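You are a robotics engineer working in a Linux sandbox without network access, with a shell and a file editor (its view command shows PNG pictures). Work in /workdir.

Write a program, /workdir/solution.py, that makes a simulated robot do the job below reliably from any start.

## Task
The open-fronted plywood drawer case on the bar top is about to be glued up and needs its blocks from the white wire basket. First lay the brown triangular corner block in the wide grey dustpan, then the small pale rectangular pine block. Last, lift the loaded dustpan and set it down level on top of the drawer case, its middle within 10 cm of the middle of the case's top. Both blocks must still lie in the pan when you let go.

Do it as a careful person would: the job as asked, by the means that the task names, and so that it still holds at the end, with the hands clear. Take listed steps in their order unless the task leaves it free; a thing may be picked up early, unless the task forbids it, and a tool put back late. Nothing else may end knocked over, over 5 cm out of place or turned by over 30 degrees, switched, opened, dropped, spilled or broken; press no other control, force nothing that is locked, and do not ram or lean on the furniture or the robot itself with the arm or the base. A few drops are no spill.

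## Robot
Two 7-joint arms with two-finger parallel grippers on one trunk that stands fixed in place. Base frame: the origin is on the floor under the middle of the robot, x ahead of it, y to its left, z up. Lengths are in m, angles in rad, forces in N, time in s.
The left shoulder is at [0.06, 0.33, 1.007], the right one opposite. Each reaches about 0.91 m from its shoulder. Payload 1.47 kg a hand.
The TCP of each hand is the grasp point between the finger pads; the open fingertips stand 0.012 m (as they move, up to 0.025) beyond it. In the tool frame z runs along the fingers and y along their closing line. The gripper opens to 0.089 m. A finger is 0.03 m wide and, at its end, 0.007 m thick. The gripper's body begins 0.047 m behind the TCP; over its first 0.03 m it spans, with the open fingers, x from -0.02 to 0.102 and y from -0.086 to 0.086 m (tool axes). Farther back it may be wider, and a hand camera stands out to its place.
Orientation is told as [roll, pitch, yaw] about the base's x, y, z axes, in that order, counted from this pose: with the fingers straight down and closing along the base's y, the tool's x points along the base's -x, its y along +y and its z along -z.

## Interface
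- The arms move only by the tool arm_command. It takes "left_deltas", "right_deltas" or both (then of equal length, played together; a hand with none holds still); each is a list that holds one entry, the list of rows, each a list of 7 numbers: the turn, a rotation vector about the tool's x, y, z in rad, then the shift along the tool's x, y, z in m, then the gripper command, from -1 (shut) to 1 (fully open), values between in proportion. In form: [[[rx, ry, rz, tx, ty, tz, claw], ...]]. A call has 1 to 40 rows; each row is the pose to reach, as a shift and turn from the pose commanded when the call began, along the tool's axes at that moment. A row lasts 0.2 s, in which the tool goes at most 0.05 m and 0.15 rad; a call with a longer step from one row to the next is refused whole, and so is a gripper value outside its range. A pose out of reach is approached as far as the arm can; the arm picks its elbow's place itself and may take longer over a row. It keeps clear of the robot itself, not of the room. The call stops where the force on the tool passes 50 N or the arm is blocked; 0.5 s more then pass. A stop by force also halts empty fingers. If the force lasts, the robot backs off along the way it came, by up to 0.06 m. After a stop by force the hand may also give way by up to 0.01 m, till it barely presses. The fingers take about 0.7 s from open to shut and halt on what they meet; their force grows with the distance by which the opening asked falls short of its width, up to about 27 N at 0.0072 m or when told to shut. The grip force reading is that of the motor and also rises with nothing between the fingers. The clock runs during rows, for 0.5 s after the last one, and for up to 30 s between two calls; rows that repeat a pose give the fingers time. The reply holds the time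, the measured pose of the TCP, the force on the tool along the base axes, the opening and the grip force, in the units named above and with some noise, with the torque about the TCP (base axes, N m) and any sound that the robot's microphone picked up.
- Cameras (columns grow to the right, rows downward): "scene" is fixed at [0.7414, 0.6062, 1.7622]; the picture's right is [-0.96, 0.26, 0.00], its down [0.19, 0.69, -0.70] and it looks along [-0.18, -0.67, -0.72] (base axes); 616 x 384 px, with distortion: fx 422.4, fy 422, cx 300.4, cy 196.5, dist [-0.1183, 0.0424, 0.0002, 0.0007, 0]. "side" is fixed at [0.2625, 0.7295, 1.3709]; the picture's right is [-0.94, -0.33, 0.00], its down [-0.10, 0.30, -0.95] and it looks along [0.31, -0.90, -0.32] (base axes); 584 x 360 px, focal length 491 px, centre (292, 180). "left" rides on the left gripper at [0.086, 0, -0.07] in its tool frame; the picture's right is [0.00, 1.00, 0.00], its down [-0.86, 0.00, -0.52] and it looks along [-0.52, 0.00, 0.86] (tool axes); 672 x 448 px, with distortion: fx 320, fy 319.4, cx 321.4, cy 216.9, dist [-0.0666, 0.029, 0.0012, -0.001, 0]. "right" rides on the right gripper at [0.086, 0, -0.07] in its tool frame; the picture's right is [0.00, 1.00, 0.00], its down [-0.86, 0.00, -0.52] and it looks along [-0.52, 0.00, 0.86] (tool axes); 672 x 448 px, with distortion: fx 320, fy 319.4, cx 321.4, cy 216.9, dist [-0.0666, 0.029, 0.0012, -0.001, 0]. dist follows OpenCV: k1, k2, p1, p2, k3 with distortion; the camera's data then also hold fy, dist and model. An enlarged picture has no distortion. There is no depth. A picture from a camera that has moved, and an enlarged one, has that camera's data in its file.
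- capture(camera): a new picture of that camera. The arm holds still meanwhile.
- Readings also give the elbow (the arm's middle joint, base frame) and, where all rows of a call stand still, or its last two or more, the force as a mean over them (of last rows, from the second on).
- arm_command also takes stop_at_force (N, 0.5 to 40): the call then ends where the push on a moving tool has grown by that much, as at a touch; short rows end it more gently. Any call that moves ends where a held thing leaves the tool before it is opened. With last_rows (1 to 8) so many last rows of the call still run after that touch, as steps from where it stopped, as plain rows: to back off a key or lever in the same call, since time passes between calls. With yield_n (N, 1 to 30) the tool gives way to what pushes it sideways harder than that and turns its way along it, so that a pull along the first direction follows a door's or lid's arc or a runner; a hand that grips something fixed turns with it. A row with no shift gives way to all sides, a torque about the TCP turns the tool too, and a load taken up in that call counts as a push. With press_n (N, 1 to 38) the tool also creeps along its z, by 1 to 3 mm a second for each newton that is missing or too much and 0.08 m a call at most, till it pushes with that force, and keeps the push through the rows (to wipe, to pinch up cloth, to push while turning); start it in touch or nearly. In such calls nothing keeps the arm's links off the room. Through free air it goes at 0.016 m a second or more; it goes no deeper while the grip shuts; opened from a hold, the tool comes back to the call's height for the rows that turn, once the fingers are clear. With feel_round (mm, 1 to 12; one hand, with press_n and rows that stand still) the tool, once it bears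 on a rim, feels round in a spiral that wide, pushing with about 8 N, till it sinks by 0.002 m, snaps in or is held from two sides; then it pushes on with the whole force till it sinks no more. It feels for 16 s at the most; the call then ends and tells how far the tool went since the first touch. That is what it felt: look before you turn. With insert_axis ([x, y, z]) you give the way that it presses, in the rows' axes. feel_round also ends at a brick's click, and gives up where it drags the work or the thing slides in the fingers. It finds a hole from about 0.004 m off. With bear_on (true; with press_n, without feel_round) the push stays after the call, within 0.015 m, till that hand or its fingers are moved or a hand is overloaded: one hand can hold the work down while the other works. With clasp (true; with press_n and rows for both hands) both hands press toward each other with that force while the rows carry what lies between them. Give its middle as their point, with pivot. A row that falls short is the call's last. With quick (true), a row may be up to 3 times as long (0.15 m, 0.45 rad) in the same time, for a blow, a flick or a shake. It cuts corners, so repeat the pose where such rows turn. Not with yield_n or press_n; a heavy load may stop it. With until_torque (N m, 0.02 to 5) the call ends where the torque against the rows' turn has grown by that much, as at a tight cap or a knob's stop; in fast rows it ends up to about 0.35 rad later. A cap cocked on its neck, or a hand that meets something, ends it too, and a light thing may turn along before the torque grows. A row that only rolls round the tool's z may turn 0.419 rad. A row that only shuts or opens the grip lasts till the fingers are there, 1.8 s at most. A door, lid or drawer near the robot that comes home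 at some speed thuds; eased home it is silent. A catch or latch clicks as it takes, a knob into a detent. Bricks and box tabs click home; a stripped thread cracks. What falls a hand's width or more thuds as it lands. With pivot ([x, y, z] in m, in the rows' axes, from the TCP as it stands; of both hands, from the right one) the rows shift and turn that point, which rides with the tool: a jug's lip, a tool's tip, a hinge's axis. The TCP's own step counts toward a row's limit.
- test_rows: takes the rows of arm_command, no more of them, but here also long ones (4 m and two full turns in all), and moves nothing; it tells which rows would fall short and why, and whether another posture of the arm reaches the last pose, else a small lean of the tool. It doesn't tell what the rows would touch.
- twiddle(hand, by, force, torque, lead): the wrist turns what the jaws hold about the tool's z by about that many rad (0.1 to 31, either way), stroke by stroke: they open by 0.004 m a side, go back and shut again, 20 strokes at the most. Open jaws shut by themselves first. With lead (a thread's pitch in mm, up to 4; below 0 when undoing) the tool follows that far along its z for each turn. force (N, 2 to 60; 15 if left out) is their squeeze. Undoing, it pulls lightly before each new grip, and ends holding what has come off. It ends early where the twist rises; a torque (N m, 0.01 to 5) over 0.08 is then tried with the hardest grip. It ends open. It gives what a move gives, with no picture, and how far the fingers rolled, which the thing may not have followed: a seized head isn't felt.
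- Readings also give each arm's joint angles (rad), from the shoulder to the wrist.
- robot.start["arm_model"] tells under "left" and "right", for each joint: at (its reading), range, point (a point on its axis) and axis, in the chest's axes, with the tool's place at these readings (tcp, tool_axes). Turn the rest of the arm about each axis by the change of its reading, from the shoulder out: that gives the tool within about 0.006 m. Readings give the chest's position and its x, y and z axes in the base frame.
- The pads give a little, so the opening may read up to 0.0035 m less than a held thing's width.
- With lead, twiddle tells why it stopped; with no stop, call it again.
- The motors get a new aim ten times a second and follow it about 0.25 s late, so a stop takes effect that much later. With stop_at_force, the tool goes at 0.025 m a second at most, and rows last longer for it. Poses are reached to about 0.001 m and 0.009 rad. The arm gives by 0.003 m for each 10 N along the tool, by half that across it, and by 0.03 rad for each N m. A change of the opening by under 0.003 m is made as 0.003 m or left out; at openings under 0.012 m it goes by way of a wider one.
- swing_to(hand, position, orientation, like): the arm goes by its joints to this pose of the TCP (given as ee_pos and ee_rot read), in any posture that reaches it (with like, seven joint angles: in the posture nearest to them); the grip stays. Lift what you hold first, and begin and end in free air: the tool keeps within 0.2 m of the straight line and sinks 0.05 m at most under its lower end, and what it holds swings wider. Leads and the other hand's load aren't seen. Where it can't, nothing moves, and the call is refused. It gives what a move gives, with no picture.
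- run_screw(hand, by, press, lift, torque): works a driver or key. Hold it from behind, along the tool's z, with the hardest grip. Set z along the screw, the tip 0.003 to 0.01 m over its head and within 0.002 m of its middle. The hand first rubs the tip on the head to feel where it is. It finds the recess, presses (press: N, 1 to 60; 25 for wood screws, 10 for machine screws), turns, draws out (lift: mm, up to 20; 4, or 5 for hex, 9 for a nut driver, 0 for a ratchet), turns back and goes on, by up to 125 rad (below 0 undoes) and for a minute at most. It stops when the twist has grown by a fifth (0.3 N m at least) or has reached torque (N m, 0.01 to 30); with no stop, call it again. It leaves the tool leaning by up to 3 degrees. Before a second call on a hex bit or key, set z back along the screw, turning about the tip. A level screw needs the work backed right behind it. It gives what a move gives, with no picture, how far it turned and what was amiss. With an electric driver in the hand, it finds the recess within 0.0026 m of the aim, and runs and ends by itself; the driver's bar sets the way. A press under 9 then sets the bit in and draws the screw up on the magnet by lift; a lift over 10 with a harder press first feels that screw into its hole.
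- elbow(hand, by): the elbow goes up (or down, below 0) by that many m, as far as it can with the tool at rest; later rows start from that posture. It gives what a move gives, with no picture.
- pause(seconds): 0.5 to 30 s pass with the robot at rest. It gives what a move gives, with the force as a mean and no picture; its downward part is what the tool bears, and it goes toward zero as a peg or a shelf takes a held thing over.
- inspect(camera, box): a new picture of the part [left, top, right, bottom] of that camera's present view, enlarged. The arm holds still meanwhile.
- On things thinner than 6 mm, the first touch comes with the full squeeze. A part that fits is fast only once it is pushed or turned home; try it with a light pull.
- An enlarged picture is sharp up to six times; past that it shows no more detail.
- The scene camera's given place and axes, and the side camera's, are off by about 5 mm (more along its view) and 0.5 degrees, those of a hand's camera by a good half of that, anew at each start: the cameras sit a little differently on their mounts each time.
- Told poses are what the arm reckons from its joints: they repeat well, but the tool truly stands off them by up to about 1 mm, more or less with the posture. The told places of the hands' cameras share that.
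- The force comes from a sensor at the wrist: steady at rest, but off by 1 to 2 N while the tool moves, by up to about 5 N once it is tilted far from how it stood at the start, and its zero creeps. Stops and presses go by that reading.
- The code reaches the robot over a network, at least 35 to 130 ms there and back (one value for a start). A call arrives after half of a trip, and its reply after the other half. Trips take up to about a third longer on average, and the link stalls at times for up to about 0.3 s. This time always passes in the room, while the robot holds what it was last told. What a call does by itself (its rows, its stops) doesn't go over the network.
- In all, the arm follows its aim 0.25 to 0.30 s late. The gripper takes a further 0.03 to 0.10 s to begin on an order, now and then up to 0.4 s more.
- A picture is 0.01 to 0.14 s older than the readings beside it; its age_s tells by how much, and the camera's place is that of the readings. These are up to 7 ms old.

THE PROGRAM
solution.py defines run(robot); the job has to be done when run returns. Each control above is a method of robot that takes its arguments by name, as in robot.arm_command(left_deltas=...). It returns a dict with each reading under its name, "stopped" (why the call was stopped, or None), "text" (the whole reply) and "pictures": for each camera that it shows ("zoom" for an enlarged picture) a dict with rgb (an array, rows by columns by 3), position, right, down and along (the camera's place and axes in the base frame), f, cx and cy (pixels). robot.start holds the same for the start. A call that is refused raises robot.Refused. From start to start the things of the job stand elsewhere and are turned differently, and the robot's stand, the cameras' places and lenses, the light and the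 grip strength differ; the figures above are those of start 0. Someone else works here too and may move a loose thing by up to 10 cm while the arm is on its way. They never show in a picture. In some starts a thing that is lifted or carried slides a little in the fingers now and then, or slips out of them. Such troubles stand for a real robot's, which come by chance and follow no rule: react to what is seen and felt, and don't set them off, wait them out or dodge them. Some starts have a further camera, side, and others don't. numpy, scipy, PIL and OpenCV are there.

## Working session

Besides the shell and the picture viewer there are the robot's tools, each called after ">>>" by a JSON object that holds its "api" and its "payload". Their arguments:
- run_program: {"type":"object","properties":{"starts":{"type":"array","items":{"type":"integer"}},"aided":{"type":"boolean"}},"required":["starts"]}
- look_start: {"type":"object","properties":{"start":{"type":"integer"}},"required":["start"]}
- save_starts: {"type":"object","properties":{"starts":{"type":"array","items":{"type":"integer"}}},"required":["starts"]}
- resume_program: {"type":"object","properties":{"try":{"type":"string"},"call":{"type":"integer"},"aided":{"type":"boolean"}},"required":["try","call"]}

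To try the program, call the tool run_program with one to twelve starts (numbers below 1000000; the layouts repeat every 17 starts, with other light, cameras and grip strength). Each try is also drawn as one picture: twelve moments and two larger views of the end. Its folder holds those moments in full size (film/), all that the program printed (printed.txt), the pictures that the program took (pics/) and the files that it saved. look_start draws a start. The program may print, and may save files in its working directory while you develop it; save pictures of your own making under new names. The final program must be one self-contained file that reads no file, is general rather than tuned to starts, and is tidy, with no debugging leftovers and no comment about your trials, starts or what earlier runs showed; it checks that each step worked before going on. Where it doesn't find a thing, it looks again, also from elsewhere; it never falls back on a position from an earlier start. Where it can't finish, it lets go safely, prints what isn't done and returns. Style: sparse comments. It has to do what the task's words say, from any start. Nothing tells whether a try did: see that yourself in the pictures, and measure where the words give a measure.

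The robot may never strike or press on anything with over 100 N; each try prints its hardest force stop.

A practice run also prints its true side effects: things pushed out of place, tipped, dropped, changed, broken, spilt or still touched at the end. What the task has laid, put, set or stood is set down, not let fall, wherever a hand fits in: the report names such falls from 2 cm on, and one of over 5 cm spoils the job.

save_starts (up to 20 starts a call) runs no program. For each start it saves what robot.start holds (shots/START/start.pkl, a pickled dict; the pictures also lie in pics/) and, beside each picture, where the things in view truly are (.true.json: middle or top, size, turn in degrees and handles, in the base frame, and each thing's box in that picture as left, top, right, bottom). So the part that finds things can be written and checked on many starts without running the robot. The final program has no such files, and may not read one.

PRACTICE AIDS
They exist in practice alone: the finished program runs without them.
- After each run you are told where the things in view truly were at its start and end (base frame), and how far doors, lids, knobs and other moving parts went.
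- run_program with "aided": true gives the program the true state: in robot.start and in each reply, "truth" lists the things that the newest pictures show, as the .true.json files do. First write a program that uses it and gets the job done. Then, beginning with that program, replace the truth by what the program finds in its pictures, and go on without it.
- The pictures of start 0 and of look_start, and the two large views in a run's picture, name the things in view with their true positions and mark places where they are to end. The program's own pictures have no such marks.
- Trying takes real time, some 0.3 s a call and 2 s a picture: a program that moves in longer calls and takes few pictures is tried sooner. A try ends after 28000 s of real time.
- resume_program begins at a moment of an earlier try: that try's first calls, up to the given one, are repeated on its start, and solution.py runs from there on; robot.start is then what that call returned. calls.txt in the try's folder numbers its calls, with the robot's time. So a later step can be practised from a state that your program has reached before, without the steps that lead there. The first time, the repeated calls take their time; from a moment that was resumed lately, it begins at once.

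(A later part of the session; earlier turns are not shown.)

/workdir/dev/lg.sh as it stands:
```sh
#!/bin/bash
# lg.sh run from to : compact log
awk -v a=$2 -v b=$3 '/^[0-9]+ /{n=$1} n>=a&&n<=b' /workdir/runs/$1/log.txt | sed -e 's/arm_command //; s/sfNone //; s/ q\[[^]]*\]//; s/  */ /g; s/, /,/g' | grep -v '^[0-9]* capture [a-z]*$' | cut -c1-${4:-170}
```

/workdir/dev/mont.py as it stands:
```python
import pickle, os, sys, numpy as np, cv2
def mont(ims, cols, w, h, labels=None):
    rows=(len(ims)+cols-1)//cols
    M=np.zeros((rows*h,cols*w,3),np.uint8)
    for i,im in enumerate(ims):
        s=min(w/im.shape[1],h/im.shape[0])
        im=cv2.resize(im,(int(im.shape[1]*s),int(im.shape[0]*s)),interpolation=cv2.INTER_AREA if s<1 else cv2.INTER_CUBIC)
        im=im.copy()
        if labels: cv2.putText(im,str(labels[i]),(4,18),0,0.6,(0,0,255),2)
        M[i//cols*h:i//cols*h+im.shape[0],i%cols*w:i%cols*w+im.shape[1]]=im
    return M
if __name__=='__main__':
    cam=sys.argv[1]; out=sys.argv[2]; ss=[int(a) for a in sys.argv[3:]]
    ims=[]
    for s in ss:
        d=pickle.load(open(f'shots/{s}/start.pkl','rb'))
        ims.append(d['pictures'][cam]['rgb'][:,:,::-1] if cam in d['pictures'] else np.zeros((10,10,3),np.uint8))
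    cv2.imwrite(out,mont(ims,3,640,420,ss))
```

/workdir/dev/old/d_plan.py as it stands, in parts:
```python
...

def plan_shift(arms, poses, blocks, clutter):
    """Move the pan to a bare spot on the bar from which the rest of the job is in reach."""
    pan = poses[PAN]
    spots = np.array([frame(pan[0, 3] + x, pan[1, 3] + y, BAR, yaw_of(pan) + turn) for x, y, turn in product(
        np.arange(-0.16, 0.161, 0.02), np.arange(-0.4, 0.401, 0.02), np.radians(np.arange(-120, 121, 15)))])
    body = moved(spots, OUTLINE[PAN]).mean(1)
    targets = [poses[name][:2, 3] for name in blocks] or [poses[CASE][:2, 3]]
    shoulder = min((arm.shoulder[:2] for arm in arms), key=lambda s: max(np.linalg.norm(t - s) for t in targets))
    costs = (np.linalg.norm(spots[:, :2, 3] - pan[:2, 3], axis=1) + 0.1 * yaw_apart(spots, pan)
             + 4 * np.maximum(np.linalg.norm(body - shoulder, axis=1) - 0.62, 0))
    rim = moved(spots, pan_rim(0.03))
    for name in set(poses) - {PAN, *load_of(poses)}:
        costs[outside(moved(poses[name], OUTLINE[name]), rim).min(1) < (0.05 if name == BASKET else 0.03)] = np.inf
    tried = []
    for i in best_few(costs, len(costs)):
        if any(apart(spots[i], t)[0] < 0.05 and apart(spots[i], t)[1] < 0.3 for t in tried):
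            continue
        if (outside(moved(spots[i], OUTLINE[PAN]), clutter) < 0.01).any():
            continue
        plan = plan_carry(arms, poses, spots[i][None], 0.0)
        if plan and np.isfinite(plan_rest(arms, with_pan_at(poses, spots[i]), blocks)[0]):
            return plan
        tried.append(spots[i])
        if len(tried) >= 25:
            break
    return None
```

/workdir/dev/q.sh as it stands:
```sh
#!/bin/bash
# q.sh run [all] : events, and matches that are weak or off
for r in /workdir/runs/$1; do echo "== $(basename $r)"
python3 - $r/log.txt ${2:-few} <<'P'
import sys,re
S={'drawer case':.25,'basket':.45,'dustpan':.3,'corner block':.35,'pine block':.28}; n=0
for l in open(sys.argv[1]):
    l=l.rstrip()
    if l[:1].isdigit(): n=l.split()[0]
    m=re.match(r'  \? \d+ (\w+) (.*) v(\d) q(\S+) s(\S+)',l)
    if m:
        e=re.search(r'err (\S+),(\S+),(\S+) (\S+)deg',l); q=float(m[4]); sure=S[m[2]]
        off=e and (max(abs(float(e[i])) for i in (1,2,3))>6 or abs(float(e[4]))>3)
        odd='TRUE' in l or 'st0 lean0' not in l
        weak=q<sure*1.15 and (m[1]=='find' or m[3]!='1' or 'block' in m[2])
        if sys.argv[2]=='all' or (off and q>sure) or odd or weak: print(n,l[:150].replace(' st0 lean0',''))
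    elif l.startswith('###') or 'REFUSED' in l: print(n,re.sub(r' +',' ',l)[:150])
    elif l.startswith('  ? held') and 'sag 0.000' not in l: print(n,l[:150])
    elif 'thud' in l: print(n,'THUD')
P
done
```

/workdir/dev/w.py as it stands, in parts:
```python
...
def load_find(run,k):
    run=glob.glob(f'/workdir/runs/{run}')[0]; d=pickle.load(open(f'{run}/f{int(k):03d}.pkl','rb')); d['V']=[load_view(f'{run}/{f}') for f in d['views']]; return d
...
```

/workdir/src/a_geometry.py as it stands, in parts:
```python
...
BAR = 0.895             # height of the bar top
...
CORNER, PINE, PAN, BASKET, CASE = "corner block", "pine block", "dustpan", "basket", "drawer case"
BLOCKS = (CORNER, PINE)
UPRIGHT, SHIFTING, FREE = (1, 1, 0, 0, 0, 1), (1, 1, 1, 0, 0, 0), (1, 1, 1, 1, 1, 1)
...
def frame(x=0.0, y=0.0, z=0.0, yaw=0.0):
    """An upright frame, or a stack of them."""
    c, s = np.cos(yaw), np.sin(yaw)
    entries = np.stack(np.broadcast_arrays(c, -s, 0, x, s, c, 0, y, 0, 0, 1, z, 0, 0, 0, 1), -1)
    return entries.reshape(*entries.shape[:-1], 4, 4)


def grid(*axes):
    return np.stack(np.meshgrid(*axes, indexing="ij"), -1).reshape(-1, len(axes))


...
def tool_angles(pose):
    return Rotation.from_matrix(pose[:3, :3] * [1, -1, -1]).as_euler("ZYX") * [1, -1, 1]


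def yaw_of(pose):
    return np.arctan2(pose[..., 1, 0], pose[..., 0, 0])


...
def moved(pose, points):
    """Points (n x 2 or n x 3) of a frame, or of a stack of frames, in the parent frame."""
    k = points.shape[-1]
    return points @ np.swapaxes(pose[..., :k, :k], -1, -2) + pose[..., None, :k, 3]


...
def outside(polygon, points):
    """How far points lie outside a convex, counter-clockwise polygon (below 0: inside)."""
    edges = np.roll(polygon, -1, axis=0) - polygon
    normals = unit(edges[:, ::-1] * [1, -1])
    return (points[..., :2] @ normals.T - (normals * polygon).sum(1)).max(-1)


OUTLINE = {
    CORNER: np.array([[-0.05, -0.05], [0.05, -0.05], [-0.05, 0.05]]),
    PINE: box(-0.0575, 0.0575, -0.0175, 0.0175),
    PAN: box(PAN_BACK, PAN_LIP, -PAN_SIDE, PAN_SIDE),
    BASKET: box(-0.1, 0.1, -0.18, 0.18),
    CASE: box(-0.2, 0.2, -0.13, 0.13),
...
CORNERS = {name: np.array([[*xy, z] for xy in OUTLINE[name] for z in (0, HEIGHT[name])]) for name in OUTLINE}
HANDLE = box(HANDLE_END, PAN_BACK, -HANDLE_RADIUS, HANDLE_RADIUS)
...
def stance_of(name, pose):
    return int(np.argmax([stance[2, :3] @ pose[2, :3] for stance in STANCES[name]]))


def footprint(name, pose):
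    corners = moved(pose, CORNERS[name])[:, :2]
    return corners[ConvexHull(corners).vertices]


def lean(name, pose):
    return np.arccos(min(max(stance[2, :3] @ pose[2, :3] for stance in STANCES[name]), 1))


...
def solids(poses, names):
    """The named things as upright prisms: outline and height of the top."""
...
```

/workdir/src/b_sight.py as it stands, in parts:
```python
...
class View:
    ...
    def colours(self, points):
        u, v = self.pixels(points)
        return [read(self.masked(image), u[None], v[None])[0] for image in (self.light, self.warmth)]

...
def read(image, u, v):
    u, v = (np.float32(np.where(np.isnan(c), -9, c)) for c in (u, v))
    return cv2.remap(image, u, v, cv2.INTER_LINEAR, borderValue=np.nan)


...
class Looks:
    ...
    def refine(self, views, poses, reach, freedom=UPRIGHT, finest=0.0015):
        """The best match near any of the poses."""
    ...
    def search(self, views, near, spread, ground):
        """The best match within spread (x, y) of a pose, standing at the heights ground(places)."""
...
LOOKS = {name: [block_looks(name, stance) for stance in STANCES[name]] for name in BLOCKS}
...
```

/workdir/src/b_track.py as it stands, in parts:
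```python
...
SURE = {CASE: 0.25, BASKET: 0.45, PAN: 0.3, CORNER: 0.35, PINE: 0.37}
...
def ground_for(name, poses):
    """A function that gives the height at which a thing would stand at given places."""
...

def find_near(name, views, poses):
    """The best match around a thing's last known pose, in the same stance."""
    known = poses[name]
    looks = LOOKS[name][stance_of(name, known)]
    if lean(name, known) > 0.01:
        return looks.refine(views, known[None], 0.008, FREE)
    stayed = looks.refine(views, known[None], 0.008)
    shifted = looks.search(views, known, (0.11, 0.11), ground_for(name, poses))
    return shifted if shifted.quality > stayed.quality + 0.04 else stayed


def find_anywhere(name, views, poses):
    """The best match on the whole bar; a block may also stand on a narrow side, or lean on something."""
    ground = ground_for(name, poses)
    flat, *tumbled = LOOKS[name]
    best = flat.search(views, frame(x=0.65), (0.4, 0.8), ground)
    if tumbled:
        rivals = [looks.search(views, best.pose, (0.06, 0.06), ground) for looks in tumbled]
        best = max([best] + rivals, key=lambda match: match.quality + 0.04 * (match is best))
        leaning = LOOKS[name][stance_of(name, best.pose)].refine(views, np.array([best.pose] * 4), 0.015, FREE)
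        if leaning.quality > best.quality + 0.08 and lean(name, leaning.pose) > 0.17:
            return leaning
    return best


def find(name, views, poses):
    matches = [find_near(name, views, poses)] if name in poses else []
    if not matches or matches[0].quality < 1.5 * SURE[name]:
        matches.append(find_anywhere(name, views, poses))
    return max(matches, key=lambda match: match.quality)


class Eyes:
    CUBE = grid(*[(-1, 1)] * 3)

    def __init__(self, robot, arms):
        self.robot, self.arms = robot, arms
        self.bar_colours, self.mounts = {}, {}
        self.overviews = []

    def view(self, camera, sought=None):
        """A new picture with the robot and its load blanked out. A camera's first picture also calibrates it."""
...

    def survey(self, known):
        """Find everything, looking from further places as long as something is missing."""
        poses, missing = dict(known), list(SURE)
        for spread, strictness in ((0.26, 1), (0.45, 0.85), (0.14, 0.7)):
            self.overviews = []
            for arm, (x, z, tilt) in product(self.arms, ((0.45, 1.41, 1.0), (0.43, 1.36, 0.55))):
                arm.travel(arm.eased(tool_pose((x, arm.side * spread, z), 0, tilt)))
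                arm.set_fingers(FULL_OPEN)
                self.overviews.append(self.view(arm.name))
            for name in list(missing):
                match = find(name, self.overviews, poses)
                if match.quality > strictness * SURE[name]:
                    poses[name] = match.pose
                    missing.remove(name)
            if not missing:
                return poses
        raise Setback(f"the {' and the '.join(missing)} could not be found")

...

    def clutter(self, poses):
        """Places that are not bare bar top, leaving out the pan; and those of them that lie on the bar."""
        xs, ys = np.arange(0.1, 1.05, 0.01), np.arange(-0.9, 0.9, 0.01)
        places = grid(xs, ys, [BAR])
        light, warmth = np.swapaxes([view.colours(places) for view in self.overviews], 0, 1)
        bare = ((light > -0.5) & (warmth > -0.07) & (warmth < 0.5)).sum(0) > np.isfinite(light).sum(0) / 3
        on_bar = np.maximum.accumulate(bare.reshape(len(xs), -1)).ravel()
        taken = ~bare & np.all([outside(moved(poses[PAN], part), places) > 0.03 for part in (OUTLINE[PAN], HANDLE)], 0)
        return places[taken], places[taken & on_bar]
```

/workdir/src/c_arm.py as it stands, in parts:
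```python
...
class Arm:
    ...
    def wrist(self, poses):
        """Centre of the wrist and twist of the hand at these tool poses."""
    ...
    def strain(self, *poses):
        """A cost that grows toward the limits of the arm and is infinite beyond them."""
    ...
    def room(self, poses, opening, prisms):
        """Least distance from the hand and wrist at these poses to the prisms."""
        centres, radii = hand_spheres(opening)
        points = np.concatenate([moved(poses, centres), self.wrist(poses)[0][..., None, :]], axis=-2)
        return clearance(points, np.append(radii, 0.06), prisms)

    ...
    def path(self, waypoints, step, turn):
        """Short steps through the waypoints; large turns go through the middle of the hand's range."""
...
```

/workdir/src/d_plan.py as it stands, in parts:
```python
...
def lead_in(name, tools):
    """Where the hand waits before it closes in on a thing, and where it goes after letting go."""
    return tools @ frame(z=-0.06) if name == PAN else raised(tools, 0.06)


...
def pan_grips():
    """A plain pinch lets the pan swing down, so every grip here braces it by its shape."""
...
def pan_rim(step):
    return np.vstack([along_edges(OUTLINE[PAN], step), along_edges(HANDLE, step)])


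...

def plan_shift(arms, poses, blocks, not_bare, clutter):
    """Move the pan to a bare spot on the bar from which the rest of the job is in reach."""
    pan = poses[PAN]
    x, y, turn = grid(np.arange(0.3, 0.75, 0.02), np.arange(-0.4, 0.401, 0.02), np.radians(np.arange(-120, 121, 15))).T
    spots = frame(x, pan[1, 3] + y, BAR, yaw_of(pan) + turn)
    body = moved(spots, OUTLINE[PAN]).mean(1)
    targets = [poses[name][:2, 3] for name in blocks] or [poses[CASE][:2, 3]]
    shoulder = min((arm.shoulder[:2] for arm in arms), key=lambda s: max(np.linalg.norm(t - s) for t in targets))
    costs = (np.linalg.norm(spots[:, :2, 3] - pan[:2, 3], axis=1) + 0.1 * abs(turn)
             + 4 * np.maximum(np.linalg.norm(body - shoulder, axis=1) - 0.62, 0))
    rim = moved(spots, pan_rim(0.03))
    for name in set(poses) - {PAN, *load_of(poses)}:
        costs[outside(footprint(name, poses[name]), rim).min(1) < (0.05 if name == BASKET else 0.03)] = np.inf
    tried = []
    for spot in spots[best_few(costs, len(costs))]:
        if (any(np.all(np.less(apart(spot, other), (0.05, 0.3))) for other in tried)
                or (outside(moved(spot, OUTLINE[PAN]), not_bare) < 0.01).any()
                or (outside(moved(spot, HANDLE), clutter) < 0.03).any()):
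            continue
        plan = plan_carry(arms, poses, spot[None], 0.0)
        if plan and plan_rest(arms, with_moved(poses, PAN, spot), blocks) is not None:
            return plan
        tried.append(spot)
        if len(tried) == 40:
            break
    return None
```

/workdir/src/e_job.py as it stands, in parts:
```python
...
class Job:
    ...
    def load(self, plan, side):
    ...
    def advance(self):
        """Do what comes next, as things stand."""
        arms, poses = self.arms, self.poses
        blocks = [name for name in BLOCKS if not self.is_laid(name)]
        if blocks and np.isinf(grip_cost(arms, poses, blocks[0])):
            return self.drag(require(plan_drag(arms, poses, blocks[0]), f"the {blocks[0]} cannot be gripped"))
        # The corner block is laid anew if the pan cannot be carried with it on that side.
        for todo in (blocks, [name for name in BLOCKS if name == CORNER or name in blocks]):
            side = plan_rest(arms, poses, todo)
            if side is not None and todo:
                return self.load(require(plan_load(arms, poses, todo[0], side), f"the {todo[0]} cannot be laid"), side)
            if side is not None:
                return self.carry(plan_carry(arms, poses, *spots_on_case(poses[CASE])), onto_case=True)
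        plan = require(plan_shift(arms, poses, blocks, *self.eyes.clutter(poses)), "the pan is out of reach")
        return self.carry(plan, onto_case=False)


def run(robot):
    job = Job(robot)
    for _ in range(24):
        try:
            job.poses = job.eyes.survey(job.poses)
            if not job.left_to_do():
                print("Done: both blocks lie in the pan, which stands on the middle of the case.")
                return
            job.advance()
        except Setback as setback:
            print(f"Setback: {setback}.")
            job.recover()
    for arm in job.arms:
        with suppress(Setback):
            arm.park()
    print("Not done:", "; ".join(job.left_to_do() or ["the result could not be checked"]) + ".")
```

```bash
cd /workdir && cat dev/w.py; dev/q.sh '020_start2*'; dev/q.sh '020_start38';  dev/q.sh '020_start4*'
```

```text
import sys,time,glob,pickle,os; sys.path.insert(0,'/workdir/dev')
from mont import mont
for f in ('a_geometry','b_sight','b_track'): exec(open(f'/workdir/src/{f}.py').read())
def load_view(f):
    d=pickle.load(open(f,'rb')); v=View(d['picture']); v.balance(*d['colour']); v.position=d['position']
    v.hidden=np.unpackbits(d['hidden'])[:v.hidden.size].reshape(v.hidden.shape).copy(); v.picture=d['picture']; v.file=f; return v
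def load_find(run,k):
    run=glob.glob(f'/workdir/runs/{run}')[0]; d=pickle.load(open(f'{run}/f{int(k):03d}.pkl','rb')); d['V']=[load_view(f'{run}/{f}') for f in d['views']]; return d
def undist(p):
    K=np.array([[p['f'],0,p['cx']],[0,p['fy'],p['cy']],[0,0,1]]); return cv2.undistort(p['rgb'],K,np.array(p['dist']))[:,:,::-1].copy()
def show(v,q):
    if q=='rgb': return undist(v.picture)
    m=v.cue(q,0) if q in CUES else (v.light+2.2)*1.8 if q=='light' else (v.warmth+0.25)*10
    im=cv2.applyColorMap(np.clip(np.nan_to_num(m)*50,0,255).astype(np.uint8),cv2.COLORMAP_TURBO); im[v.hidden>0]//=2; im[v.hidden>0]+=60; return im
def crop(v,name,pose,q,size=330,dots=True):
    u=v.pixels(moved(pose,CORNERS[name])).T; c=u.mean(0); h=max(np.ptp(u,axis=0).max()*0.8,30)
    if not np.isfinite(h+c).all(): return np.zeros((size,size,3),np.uint8)
    s=size/2/h; im=cv2.warpAffine(show(v,q),np.array([[s,0,size/2-s*c[0]],[0,s,size/2-s*c[1]]]),(size,size),flags=cv2.INTER_CUBIC)
    for p in (u-c)*s+size/2 if dots else []: cv2.circle(im,(int(p[0]),int(p[1])),2,(0,0,255),-1)
    return im
if __name__=='__main__':
    ims=[];L=[]; qs=sys.argv[1].split(',')
    for a in sys.argv[2:]:
        d=load_find(*a.split(':')); n=d['name']; pose=d['true'] if d['true'] is not None else d['pose']; looks=LOOKS[n][stance_of(n,pose)]
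        for q in qs:
            for v in d['V']:
                e=[p.evidence(v,d['pose'][None],0.003)[:,0] for p in looks.parts]
                ims.append(crop(v,n,d['pose'],q)); L.append(' '.join(f'{a/max(b,1e-6):.2f}' for a,b in e))
    cv2.imwrite('/workdir/dev/m1.png',mont(ims,max(4,min(len(ims),4*(len(ims)>12)+4)),240,240,L))
== 020_start26
9 ### load corner block left cost 3.14 grip [-0.025 -0.025 0.026] [-45. 25. -0.] open 0.089 goal [ 0.492 -0.25 0.898] 6 (1,) {}
41 ### load pine block left cost 2.11 grip [0. 0. 0.03] [ 0. 15. 0.] open 0.057 goal [ 0.518 -0.173 0.898] -69 (0,) {}
73 ### carry dustpan right cost 3.33 grip [-0.041 0.038 0.035] [-90. 40. 0.] open 0.028 goal [ 0.869 -0.219 1.035] 92 () {'onto_case': True}
80   ? 27 find_near dustpan v2 q0.27 s1.30 at [0.491, -0.214, 0.918] yaw-174 err +4,+3,+0 +0.1deg 0.4s
81   ? 28 find_near dustpan v3 q0.26 s2.12 at [0.492, -0.216, 0.918] yaw-174 err +4,+2,+0 +0.5deg 0.5s
92   ? 30 find_near drawer case v2 q0.49 s1.05 at [0.893, -0.18, 0.965] yaw92 err +8,-0,-0 -0.0deg 0.2s
105   ? 35 find pine block v4 q0.66 s1.85 at [0.912, -0.184, 1.047] yaw-160 err +7,+2,-1 +1.7deg 0.4s
105 ### Done: both blocks lie in the pan, which stands on the middle of the case.
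== 020_start38
8 ### load corner block left cost 1.18 grip [-0.025 -0.025 0.024] [135. -10. 0.] open 0.089 goal [0.479 0.007 0.898] -107 (-1,) {}
14 ### Setback: the corner block has moved.
23   ? 11 find corner block v4 q0.39 s1.50 at [0.449, 0.456, 0.92] yaw-92 err +3,-0,+0 -0.4deg 4.4s
23 ### load corner block left cost 0.79 grip [-0.025 -0.025 0.021] [135. -0. 0.] open 0.089 goal [0.479 0.008 0.898] -107 (-1,) {}
56 ### load pine block left cost 2.11 grip [-0.025 0. 0.027] [ 0. -0. 0.] open 0.057 goal [0.482 0.118 0.898] -32 (0,) {}
90 ### carry dustpan left cost 0.17 grip [-0.068 0. 0.04 ] [ 0. 45. 0.] open 0.040 goal [0.787 0.171 1.035] 4 () {'onto_case': True}
120 ### Done: both blocks lie in the pan, which stands on the middle of the case.
== 020_start40
8 ### load corner block left cost 1.51 grip [-0.025 -0.025 0.023] [135. -5. -0.] open 0.089 goal [ 0.515 -0.134 0.898] -94 (-1,) {}
39 ### load pine block left cost 2.41 grip [-0.025 0. 0.027] [ 0. -0. 0.] open 0.057 goal [ 0.415 -0.153 0.898] -79 (0,) {}
72 ### carry dustpan right cost 0.87 grip [-0.068 0. 0.04 ] [ 0. 45. 0.] open 0.040 goal [ 0.838 -0.189 1.035] -6 () {'onto_case': True}
103   ? 33 find corner block v4 q0.63 s2.09 at [0.921, -0.22, 1.057] yaw160 err +8,+1,-1 +0.4deg 0.3s
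103 ### Done: both blocks lie in the pan, which stands on the middle of the case.
== 020_start41
8 ### load corner block left cost 2.43 grip [-0.025 -0.025 0.025] [-45. 20. 0.] open 0.089 goal [ 0.524 -0.217 0.898] -13 (-1,) {}
39 ### load pine block left cost 3.03 grip [-0.025 0. 0.027] [ 0. -0. 0.] open 0.057 goal [ 0.418 -0.201 0.898] -118 (0,) {}
72 ### carry dustpan right cost 0.75 grip [-0.068 0. 0.04 ] [ 0. 45. 0.] open 0.040 goal [ 0.804 -0.164 1.035] -21 () {'onto_case': True}
103 ### Done: both blocks lie in the pan, which stands on the middle of the case.
```

```bash
cd /workdir && python3 dev/w.py rgb,brown 020_start37:19 020_start37:5; cp dev/m1.png dev/m2.png; python3 dev/w.py rgb,brown,warmth,light 020_start37:21 020_start37:12
```

```text
(no output)
```

View /workdir/dev/m2.png

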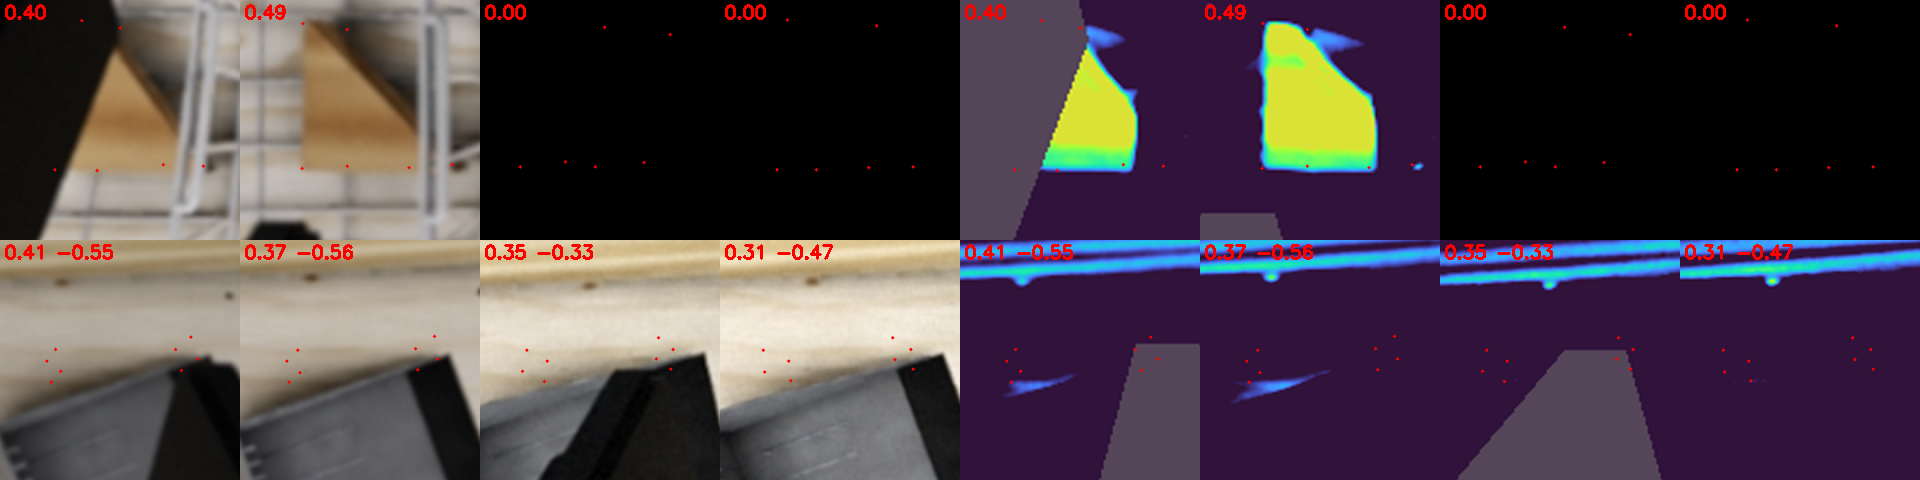

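View /workdir/dev/m1.png

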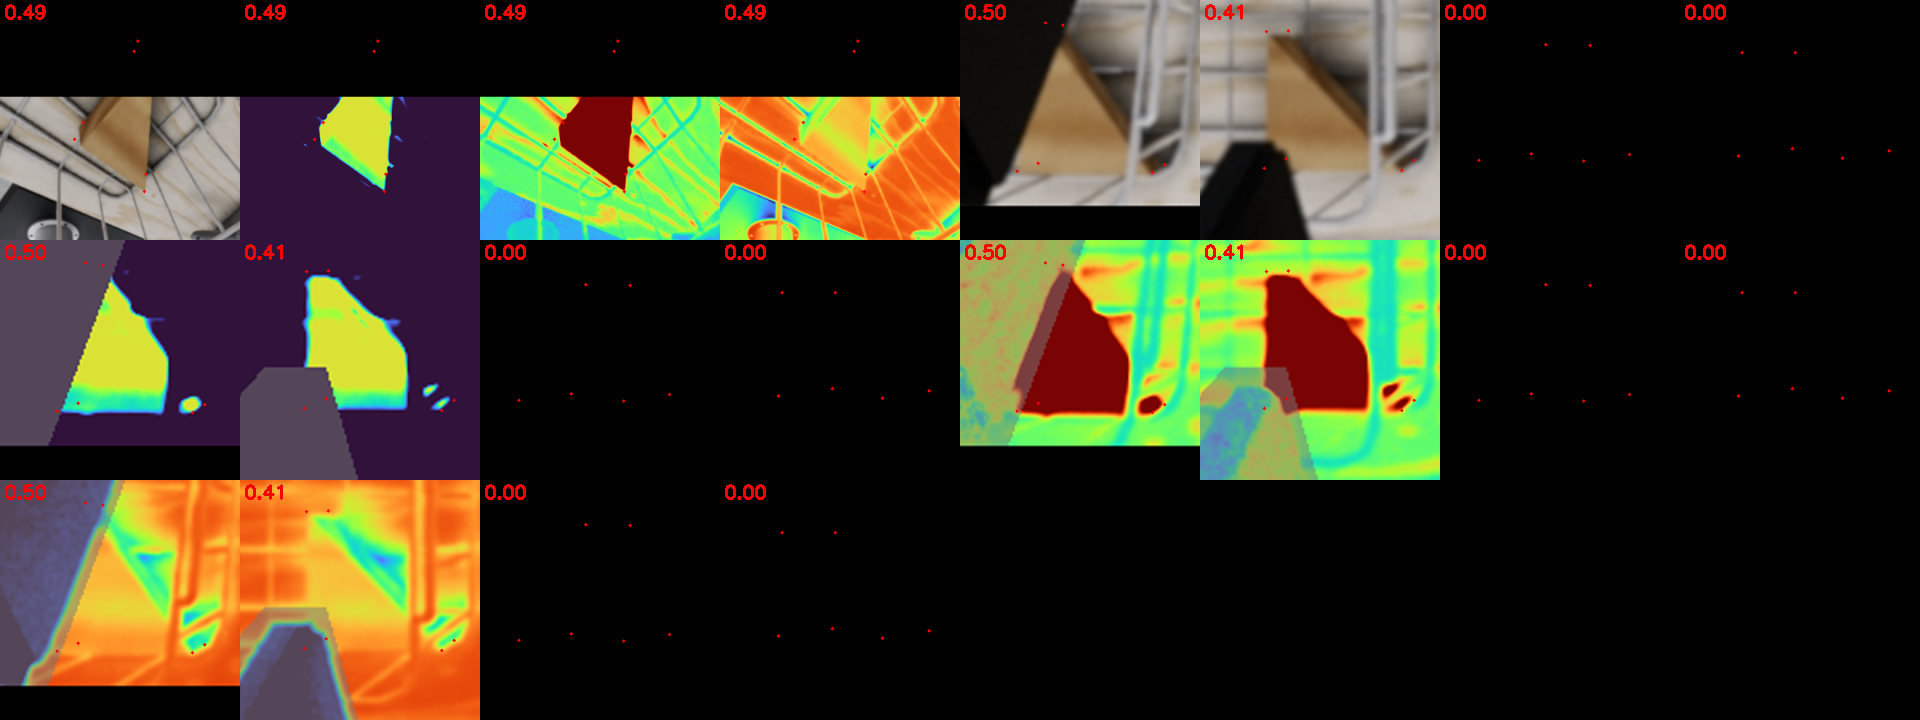

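```bash
cd /workdir && cat dev/offplan.py; cat dev/data.py | head -40; ls shots
```

```text
import sys, time, pickle, json, glob, types
import numpy as np
exec(''.join(open(f'/workdir/src/{n}.py').read() for n in ('a_geometry','c_arm','d_plan')))
NAMES={'corner block':CORNER,'pine block':PINE,'dustpan':PAN,'freezer basket':BASKET,'plywood drawer case':CASE}
def true_poses(things):
    return {NAMES[t['name']]:frame(t['centre'][0],t['centre'][1],t['foot_top_z'][0],np.radians(t['yaw'])) for t in things if t['name'] in NAMES}
def d(p):
    if p is None: return None
    tool=p.goal@p.grip.pose
    return f"{p.arm.name} c{p.cost:.2f} grip {np.round(p.grip.pose[:3,3],3)} {np.round(np.degrees(tool_angles(p.grip.pose)))} goal {np.round(p.goal[:3,3],3)} {np.degrees(yaw_of(p.goal)):.0f}"
def world(s):
    st=pickle.load(open(f'/workdir/shots/{s}/start.pkl','rb')); P={}
    for f in glob.glob(f'/workdir/shots/{s}/pics/*.true.json'): P.update(true_poses(json.load(open(f))['things']))
    if BASKET not in P: P[BASKET]=frame(0.45,0.56,BAR)
    rb=types.SimpleNamespace(start=st); return [Arm(rb,h,st) for h in ('left','right')],P
def shift(arms,P,blocks):
    edge=P[BASKET][0,3]-0.15
    cl=grid(np.arange(0.1,edge+0.001,0.01),np.arange(-1,1,0.01))
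    return plan_shift(arms,P,blocks,cl,np.zeros((0,2)))
if __name__=='__main__':
  for s in [0,1,2,3,4,5,6,7,8,9,10,12,13,14,15,16]:
    arms,P=world(s)
    t=time.time(); side=plan_rest(arms,P,[CORNER,PINE]); print('==',s,side,round(time.time()-t,2))
    if side is None:
        t=time.time(); p=shift(arms,P,[CORNER,PINE]); print('  shift',np.round(P[PAN][:2,3],3),round(np.degrees(yaw_of(P[PAN]))),d(p),round(time.time()-t,2))
        if not p: continue
        P=with_moved(P,PAN,p.goal); side=plan_rest(arms,P,[CORNER,PINE])
    for n in (CORNER,PINE):
        p=plan_load(arms,P,n,side); print('  ',n[:4],d(p)); P[n]=p.goal
    print('   deli',d(plan_carry(arms,P,*spots_on_case(P[CASE]))))
import glob, pickle, numpy as np, os
NAMES={'corner block':'corner block','pine block':'pine block','dustpan':'dustpan','freezer basket':'basket','plywood drawer case':'drawer case'}
def runs(pat='01[0-4]_*'):
    return [r for r in sorted(glob.glob('/workdir/runs/'+pat)) if glob.glob(r+'/v00*.pkl')]
def views(run):
    for f in sorted(glob.glob(run+'/v*.pkl')):
        d=pickle.load(open(f,'rb')); d['file']=f; d['T']={NAMES[t['name']]:t for t in d['truth'] if t['name'] in NAMES}; yield d
0
1
10
12
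13
14
15
16
2
3
4
5
6
7
8
9
```

View /workdir/runs/020_start39/film.png

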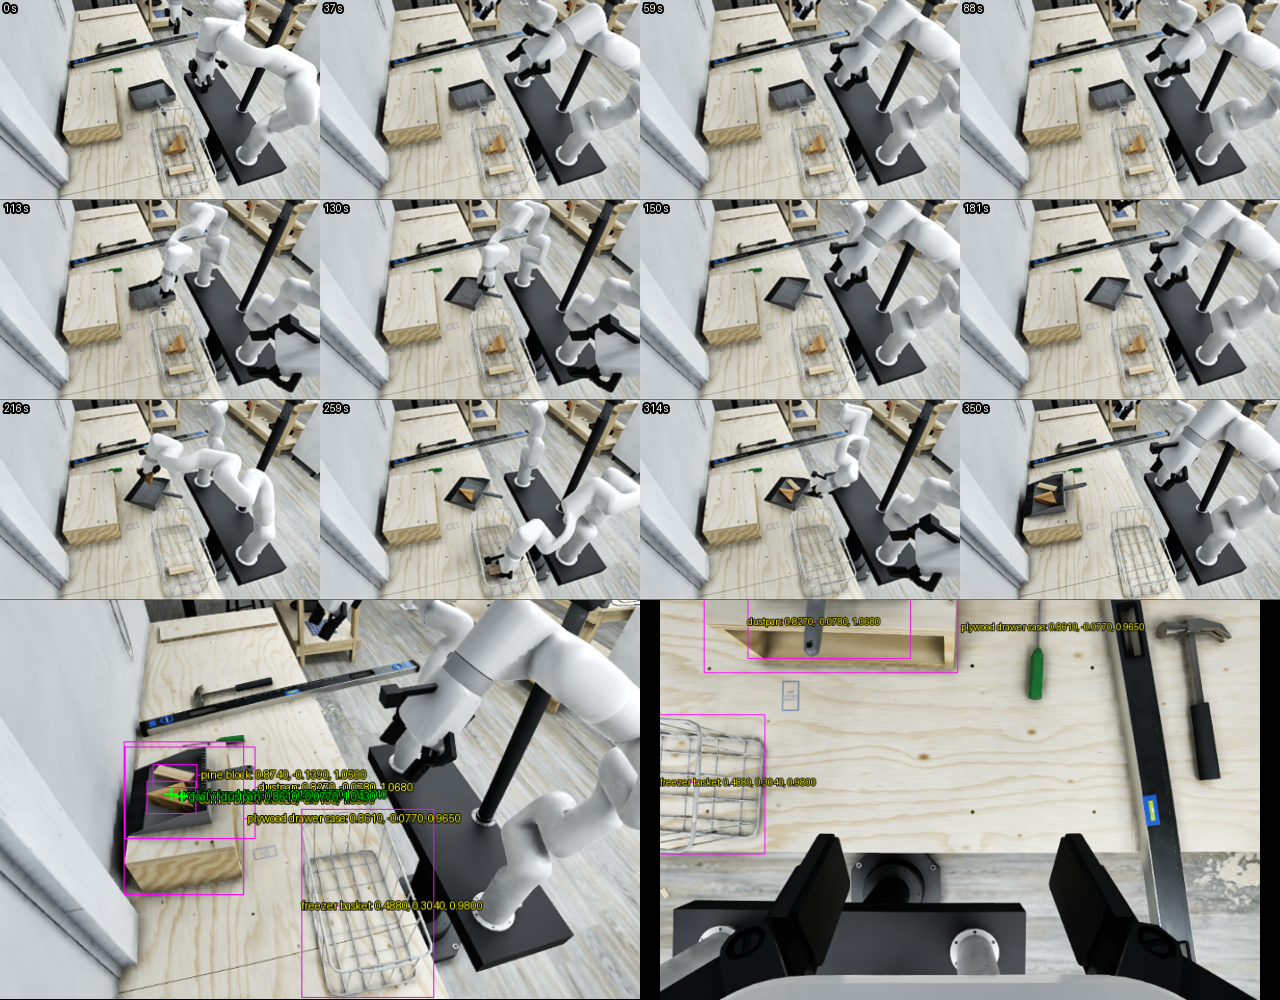

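```bash
cd /workdir && cat > dev/rp.py <<'E'
"""replay planning from a logged survey: rp.py RUN k(first find of the survey)"""
import sys; sys.path.insert(0,'/workdir/dev')
import types
exec(open('/workdir/dev/w.py').read().split("if __name__")[0])
exec(''.join(open(f'/workdir/src/{n}.py').read() for n in ('c_arm','d_plan')))
def survey_of(run,k):
    P={}
    for i in range(k,k+5):
        d=load_find(run,i); P[d['name']]=d['pose']
    st=pickle.load(open('/workdir/shots/0/start.pkl','rb')); rb=types.SimpleNamespace(start=st)
    arms=[Arm(rb,h,st) for h in ('left','right')]; e=Eyes(rb,arms); e.overviews=d['V']
    return arms,P,e
if __name__=='__main__':
  for k in sys.argv[2:]:
    arms,P,e=survey_of(sys.argv[1],int(k)); nb,cl=e.clutter(P)
    pc0=plan_carry; pr0=plan_rest; log=[]
    def plan_carry(arms,poses,goals,c):
        r=pc0(arms,poses,goals,c)
        if len(goals)==1: log.append([np.round(goals[0][:2,3],2).tolist(),round(np.degrees(yaw_of(goals[0]))),bool(r)])
        return r
    r=plan_shift(arms,P,[CORNER,PINE],nb,cl); print(k,r and r.goal[:2,3],len(log),log[:40])
    plan_carry=pc0
    for arm,grip in product(arms,pan_grips()):
        tool=P[PAN]@grip.pose; tools=np.array([tool,lead_in(PAN,tool)])
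        print(arm.name,grip.side,np.round(np.degrees(tool_angles(grip.pose))),'room',arm.room(tools,grip.opening,solids(P,[BASKET,CASE])).round(3),'strain',np.round(arm.strain(*tools),2),[np.round(x,2) for x in arm.wrist(tools)[1]])
    im=np.full((400,760,3),255,np.uint8); px=lambda p:np.int32(np.c_[380-p[:,1]*400,420-p[:,0]*400])
    for p in px(nb): cv2.circle(im,tuple(map(int,p)),2,(180,180,180),-1)
    for p in px(cl): cv2.circle(im,tuple(map(int,p)),2,(0,0,0),-1)
    for n in P: cv2.polylines(im,[px(footprint(n,P[n]))],True,(0,0,255))
    cv2.imwrite('/workdir/dev/m1.png',im)
E
python3 dev/rp.py 020_start39 1
```

```text
1 None 8 [[[0.48, -0.09], -68, True], [[0.5, -0.11], -98, True], [[0.54, -0.15], -113, True], [[0.48, -0.19], 37, True], [[0.56, -0.21], -83, True], [[0.52, -0.31], -53, True], [[0.62, -0.35], 172, False], [[0.56, -0.35], -113, True]]
left 0 [ 0. 45.  0.] room [-0.039 -0.025] strain 0.1 [np.float64(1.03), np.float64(1.03)]
left -1 [90. 10.  0.] room [0.06  0.096] strain 0.09 [np.float64(0.9), np.float64(0.9)]
left -1 [90. 15.  0.] room [0.063 0.087] strain 0.09 [np.float64(0.92), np.float64(0.92)]
left -1 [90. 20.  0.] room [0.065 0.076] strain 0.09 [np.float64(0.94), np.float64(0.94)]
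left -1 [90. 25. -0.] room [0.067 0.072] strain 0.1 [np.float64(0.97), np.float64(0.97)]
left -1 [90. 30. -0.] room [0.069 0.074] strain 0.1 [np.float64(1.01), np.float64(1.01)]
left -1 [90. 35.  0.] room [0.07  0.076] strain 0.1 [np.float64(1.05), np.float64(1.05)]
left -1 [90. 40. -0.] room [0.071 0.078] strain 0.11 [np.float64(1.09), np.float64(1.09)]
left 1 [-90.  10.  -0.] room [0.054 0.089] strain 1.76 [np.float64(2.36), np.float64(2.36)]
left 1 [-90.  15.   0.] room [0.055 0.086] strain inf [np.float64(2.36), np.float64(2.36)]
left 1 [-90.  20.   0.] room [0.053 0.08 ] strain inf [np.float64(2.35), np.float64(2.35)]
left 1 [-90.  25.   0.] room [0.05  0.062] strain inf [np.float64(2.34), np.float64(2.34)]
left 1 [-90.  30.   0.] room [0.044 0.046] strain inf [np.float64(2.33), np.float64(2.33)]
left 1 [-90.  35.  -0.] room [0.032 0.036] strain inf [np.float64(2.31), np.float64(2.31)]
left 1 [-90.  40.   0.] room [0.017 0.024] strain inf [np.float64(2.29), np.float64(2.29)]
right 0 [ 0. 45.  0.] room [-0.039 -0.025] strain 1.65 [np.float64(2.02), np.float64(2.02)]
right -1 [90. 10.  0.] room [0.106 0.108] strain 0.05 [np.float64(0.49), np.float64(0.49)]
right -1 [90. 15.  0.] room [0.107 0.11 ] strain 0.05 [np.float64(0.5), np.float64(0.5)]
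right -1 [90. 20.  0.] room [0.108 0.112] strain 0.05 [np.float64(0.52), np.float64(0.52)]
right -1 [90. 25. -0.] room [0.109 0.114] strain 0.05 [np.float64(0.55), np.float64(0.55)]
right -1 [90. 30. -0.] room [0.11  0.116] strain 0.06 [np.float64(0.58), np.float64(0.58)]
right -1 [90. 35.  0.] room [0.111 0.118] strain 0.06 [np.float64(0.62), np.float64(0.62)]
right -1 [90. 40. -0.] room [0.112 0.12 ] strain 0.07 [np.float64(0.67), np.float64(0.67)]
right 1 [-90.  10.  -0.] room [0.091 0.089] strain inf [np.float64(2.73), np.float64(2.73)]
right 1 [-90.  15.   0.] room [0.088 0.086] strain inf [np.float64(2.73), np.float64(2.73)]
right 1 [-90.  20.   0.] room [0.081 0.08 ] strain inf [np.float64(2.72), np.float64(2.72)]
right 1 [-90.  25.   0.] room [0.064 0.062] strain inf [np.float64(2.71), np.float64(2.71)]
right 1 [-90.  30.   0.] room [0.048 0.046] strain inf [np.float64(2.7), np.float64(2.7)]
right 1 [-90.  35.  -0.] room [0.032 0.036] strain inf [np.float64(2.69), np.float64(2.69)]
right 1 [-90.  40.   0.] room [0.017 0.024] strain inf [np.float64(2.67), np.float64(2.67)]
```

View /workdir/dev/m1.png

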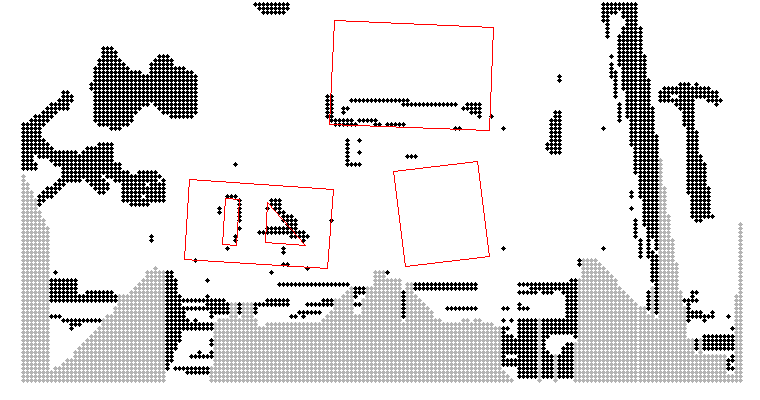

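```bash
cd /workdir && dev/lg.sh 020_start39 74 82 190; python3 - <<'E'
import re
p='/workdir/src/b_track.py'; s=open(p).read()
a=s.index('def find_near'); b=s.index('class Eyes')
s=s[:a]+'''def find_near(name, views, poses):
    """The best match around a thing's last known pose, in the same stance."""
    known = poses[name]
    looks, leaning = LOOKS[name][stance_of(name, known)], lean(name, known) > 0.01
    stayed = looks.refine(views, known[None], 0.008, FREE if leaning else UPRIGHT)
    shifted = looks.search(views, known, (0.11, 0.11), ground_for(name, poses))
    return shifted if shifted.quality > stayed.quality + (-0.08 if leaning else 0.04) else stayed


def find_within(name, views, poses, centre, spread):
    """The best match in an area; a block may also stand on a narrow side, or lean on something."""
    ground = ground_for(name, poses)
    flat, *tumbled = LOOKS[name]
    best = flat.search(views, centre, spread, ground)
    if tumbled:
        rivals = [looks.search(views, best.pose, (0.06, 0.06), ground) for looks in tumbled]
        best = max([best] + rivals, key=lambda match: match.quality + 0.04 * (match is best))
        leaning = LOOKS[name][stance_of(name, best.pose)].refine(views, np.array([best.pose] * 4), 0.015, FREE)
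        corners = moved(leaning.pose, CORNERS[name])
        rests = abs((corners[:, 2] - ground(corners)).min()) < 0.008
        if rests and leaning.quality > best.quality + 0.08 and lean(name, leaning.pose) > 0.17:
            return leaning
    return best


def find(name, views, poses):
    """Look where a thing was, then in what may hold it, then on the whole bar, until it shows clearly."""
    matches = [find_near(name, views, poses)] if name in poses else []
    areas = [(poses[holder], (0.2, 0.2)) for holder in (BASKET, PAN) if name in BLOCKS and holder in poses]
    for area in areas + [(frame(x=0.65), (0.4, 0.8))]:
        if all(match.quality < 1.5 * SURE[name] for match in matches):
            matches.append(find_within(name, views, poses, *area))
    return max(matches, key=lambda match: match.quality)


'''+s[b:]
s=s.replace('''    def survey(self, known):
        """Find everything, looking from further places as long as something is missing."""
        poses, missing = dict(known), list(SURE)
        for spread, strictness in ((0.26, 1), (0.45, 0.85), (0.14, 0.7)):
            self.overviews = []
''','''    def survey(self, known, retries):
        """Find everything, looking from further places as long as something is unclear."""
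        poses, missing, self.overviews = dict(known), list(SURE), []
        for spread, strictness in zip(np.roll((0.26, 0.45, 0.14), -retries), (1.3, 1, 0.8)):
''')
a=s.index('    def clutter')
s=s[:a]+'''    def clutter(self, poses):
        """Places where the bar top is not bare, leaving out the pan and specks like knots in the wood."""
        xs, ys = np.arange(0.3, 1.05, 0.01), np.arange(-0.9, 0.9, 0.01)
        places = grid(xs, ys, [BAR])
        light, warmth = np.swapaxes([view.colours(places) for view in self.overviews], 0, 1)
        bare = ((light > -0.5) & (warmth > -0.07) & (warmth < 0.5)).sum(0) > np.isfinite(light).sum(0) / 3
        taken = cv2.blur(np.float32(~bare).reshape(len(xs), -1), (3, 3)).ravel() > 0.3
        for part in (OUTLINE[PAN], HANDLE):
            taken &= outside(moved(poses[PAN], part), places) > 0.04
        return places[taken]
'''
open(p,'w').write(s)

p='/workdir/src/d_plan.py'; s=open(p).read()
s=s.replace('def plan_shift(arms, poses, blocks, not_bare, clutter):','def plan_shift(arms, poses, blocks, clutter):')
s=s.replace('''    rim = moved(spots, pan_rim(0.03))
    for name in set(poses)''','''    # The bar is taken to begin just before the nearest thing that stands on it.
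    front = min(footprint(name, poses[name])[:, 0].min() for name in (BASKET, PAN))
    costs[moved(spots, OUTLINE[PAN])[..., 0].min(1) < front - 0.025] = np.inf
    clutter = clutter[clutter[:, 0] > front]
    rim = moved(spots, pan_rim(0.03))
    for name in set(poses)''')
s=s.replace('''                or (outside(moved(spot, OUTLINE[PAN]), not_bare) < 0.01).any()
                or (outside(moved(spot, HANDLE), clutter) < 0.03).any()):''','''                or (outside(moved(spot, OUTLINE[PAN]), clutter) < 0).any()
                or (outside(moved(spot, HANDLE), clutter) < 0.02).any()):''')
open(p,'w').write(s)

p='/workdir/src/e_job.py'; s=open(p).read()
s=s.replace('*self.eyes.clutter(poses))','self.eyes.clutter(poses))')
s=s.replace('''    job = Job(robot)
    for _ in range(24):
        try:
            job.poses = job.eyes.survey(job.poses)
''','''    job, retries = Job(robot), 0
    for _ in range(24):
        try:
            job.poses = job.eyes.survey(job.poses, retries)
''').replace('''            job.advance()
        except Setback as setback:
            print(f"Setback: {setback}.")
''','''            job.advance()
            retries = 0
        except Setback as setback:
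            print(f"Setback: {setback}.")
            retries += 1
''')
open(p,'w').write(s)

p='/workdir/dev/rp.py'; s=open(p).read()
s=s.replace('nb,cl=e.clutter(P)','nb=cl=e.clutter(P)').replace('[CORNER,PINE],nb,cl)','[CORNER,PINE],cl)').replace('for arm,grip in product(arms,pan_grips()):','for arm,grip in []:')
open(p,'w').write(s)
p='/workdir/dev/offplan.py'; s=open(p).read()
s=s.replace('blocks,cl,np.zeros((0,2)))','blocks,np.zeros((0,2)))')
open(p,'w').write(s)
E
python3 dev/rp.py 020_start39 1 6 11; ls runs
```

```text
 ? 34 find_near corner block v1 q0.69 s0.99 at [0.474,0.253,0.92] yaw-94 st0 lean0 err +1,+0,+0 -0.6deg 0.1s
75 left n1 t162.2 p[0.4662,0.2616,0.9861] r[-0. 20. 41.] e1.30 gap0.0888 F[0.1,0.0,0.0] T[0.0,0.01,0.0] 
76 left n12 sf5 t165.2 p[0.4658,0.2615,0.9262] r[ 0. 20. 41.] e1.30 gap0.0888 F[-0.1,0.2,0.1] T[-0.02,-0.02,0.01] 
77 left n1 t167.0 p[0.4657,0.2615,0.9262] r[ 0. 20. 41.] e1.30 gap0.0707 F[0.1,0.1,0.2] T[-0.01,-0.01,-0.01] 
78 left n3 t168.2 p[0.4651,0.2611,0.9461] r[ 0. 20. 41.] e1.30 gap0.0707 F[0.1,0.2,-1.1] T[-0.02,0.03,0.0] 
 ~ corner block [0.488,0.234,0.94] yaw -93.0 tilt 0 z [0.921,0.959]
79 left n7 t169.9 p[0.4657,0.2615,1.0837] r[ 0. 20. 41.] e1.30 gap0.0215 F[-0.7,0.0,-0.4] T[-0.01,-0.07,0.02] stopped in row 6 (left hand): the held thing left the tool; the commanded pose i
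 ~ corner block [0.488,0.235,0.92] yaw -94.0 tilt 0 z [0.901,0.939]
### Setback: the corner block slipped out of the fingers.
80 left n3 t171.2 p[0.4651,0.2618,1.1704] r[ 0. 20. 41.] e1.30 gap0.0 F[-0.2,0.0,0.0] T[0.01,-0.03,0.0] 
81 swing_to left n0 t175.0 p[0.4499,0.2604,1.4097] r[ 0. 57. 180.] e1.27 gap0.0 F[0.1,0.1,-0.3] T[-0.01,-0.03,-0.01] 
82 left n1 t176.5 p[0.45,0.2604,1.4097] r[ 0. 57. 180.] e1.27 gap0.0888 F[-0.2,0.2,-0.2] T[-0.02,-0.05,-0.03] 
1 [ 0.44       -0.07198491] 1 [[[0.44, -0.07], -23, True]]
6 [ 0.44       -0.07224963] 1 [[[0.44, -0.07], -23, True]]
11 [ 0.44       -0.07233779] 1 [[[0.44, -0.07], -23, True]]
002_start0
003_start4
004_start4
005_start4
006_start4
007_start4
008_start2
008_start3
009_start2
009_start3
010_start0
010_start2
010_start3
010_start5
011_start18
011_start21
011_start22
011_start23
011_start24
011_start25
011_start26
011_start27
011_start29
011_start30
011_start31
011_start32
012_start18
012_start22
013_start18
013_start21
013_start22
014_start23
014_start24
014_start25
014_start26
014_start27
014_start29
014_start30
014_start31
014_start32
014_start33
015_start31
016_start34
016_start36
017_start18
017_start26
017_start30
017_start31
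018_start26
019_start26
020_start26
020_start37
020_start38
020_start39
020_start40
020_start41
```

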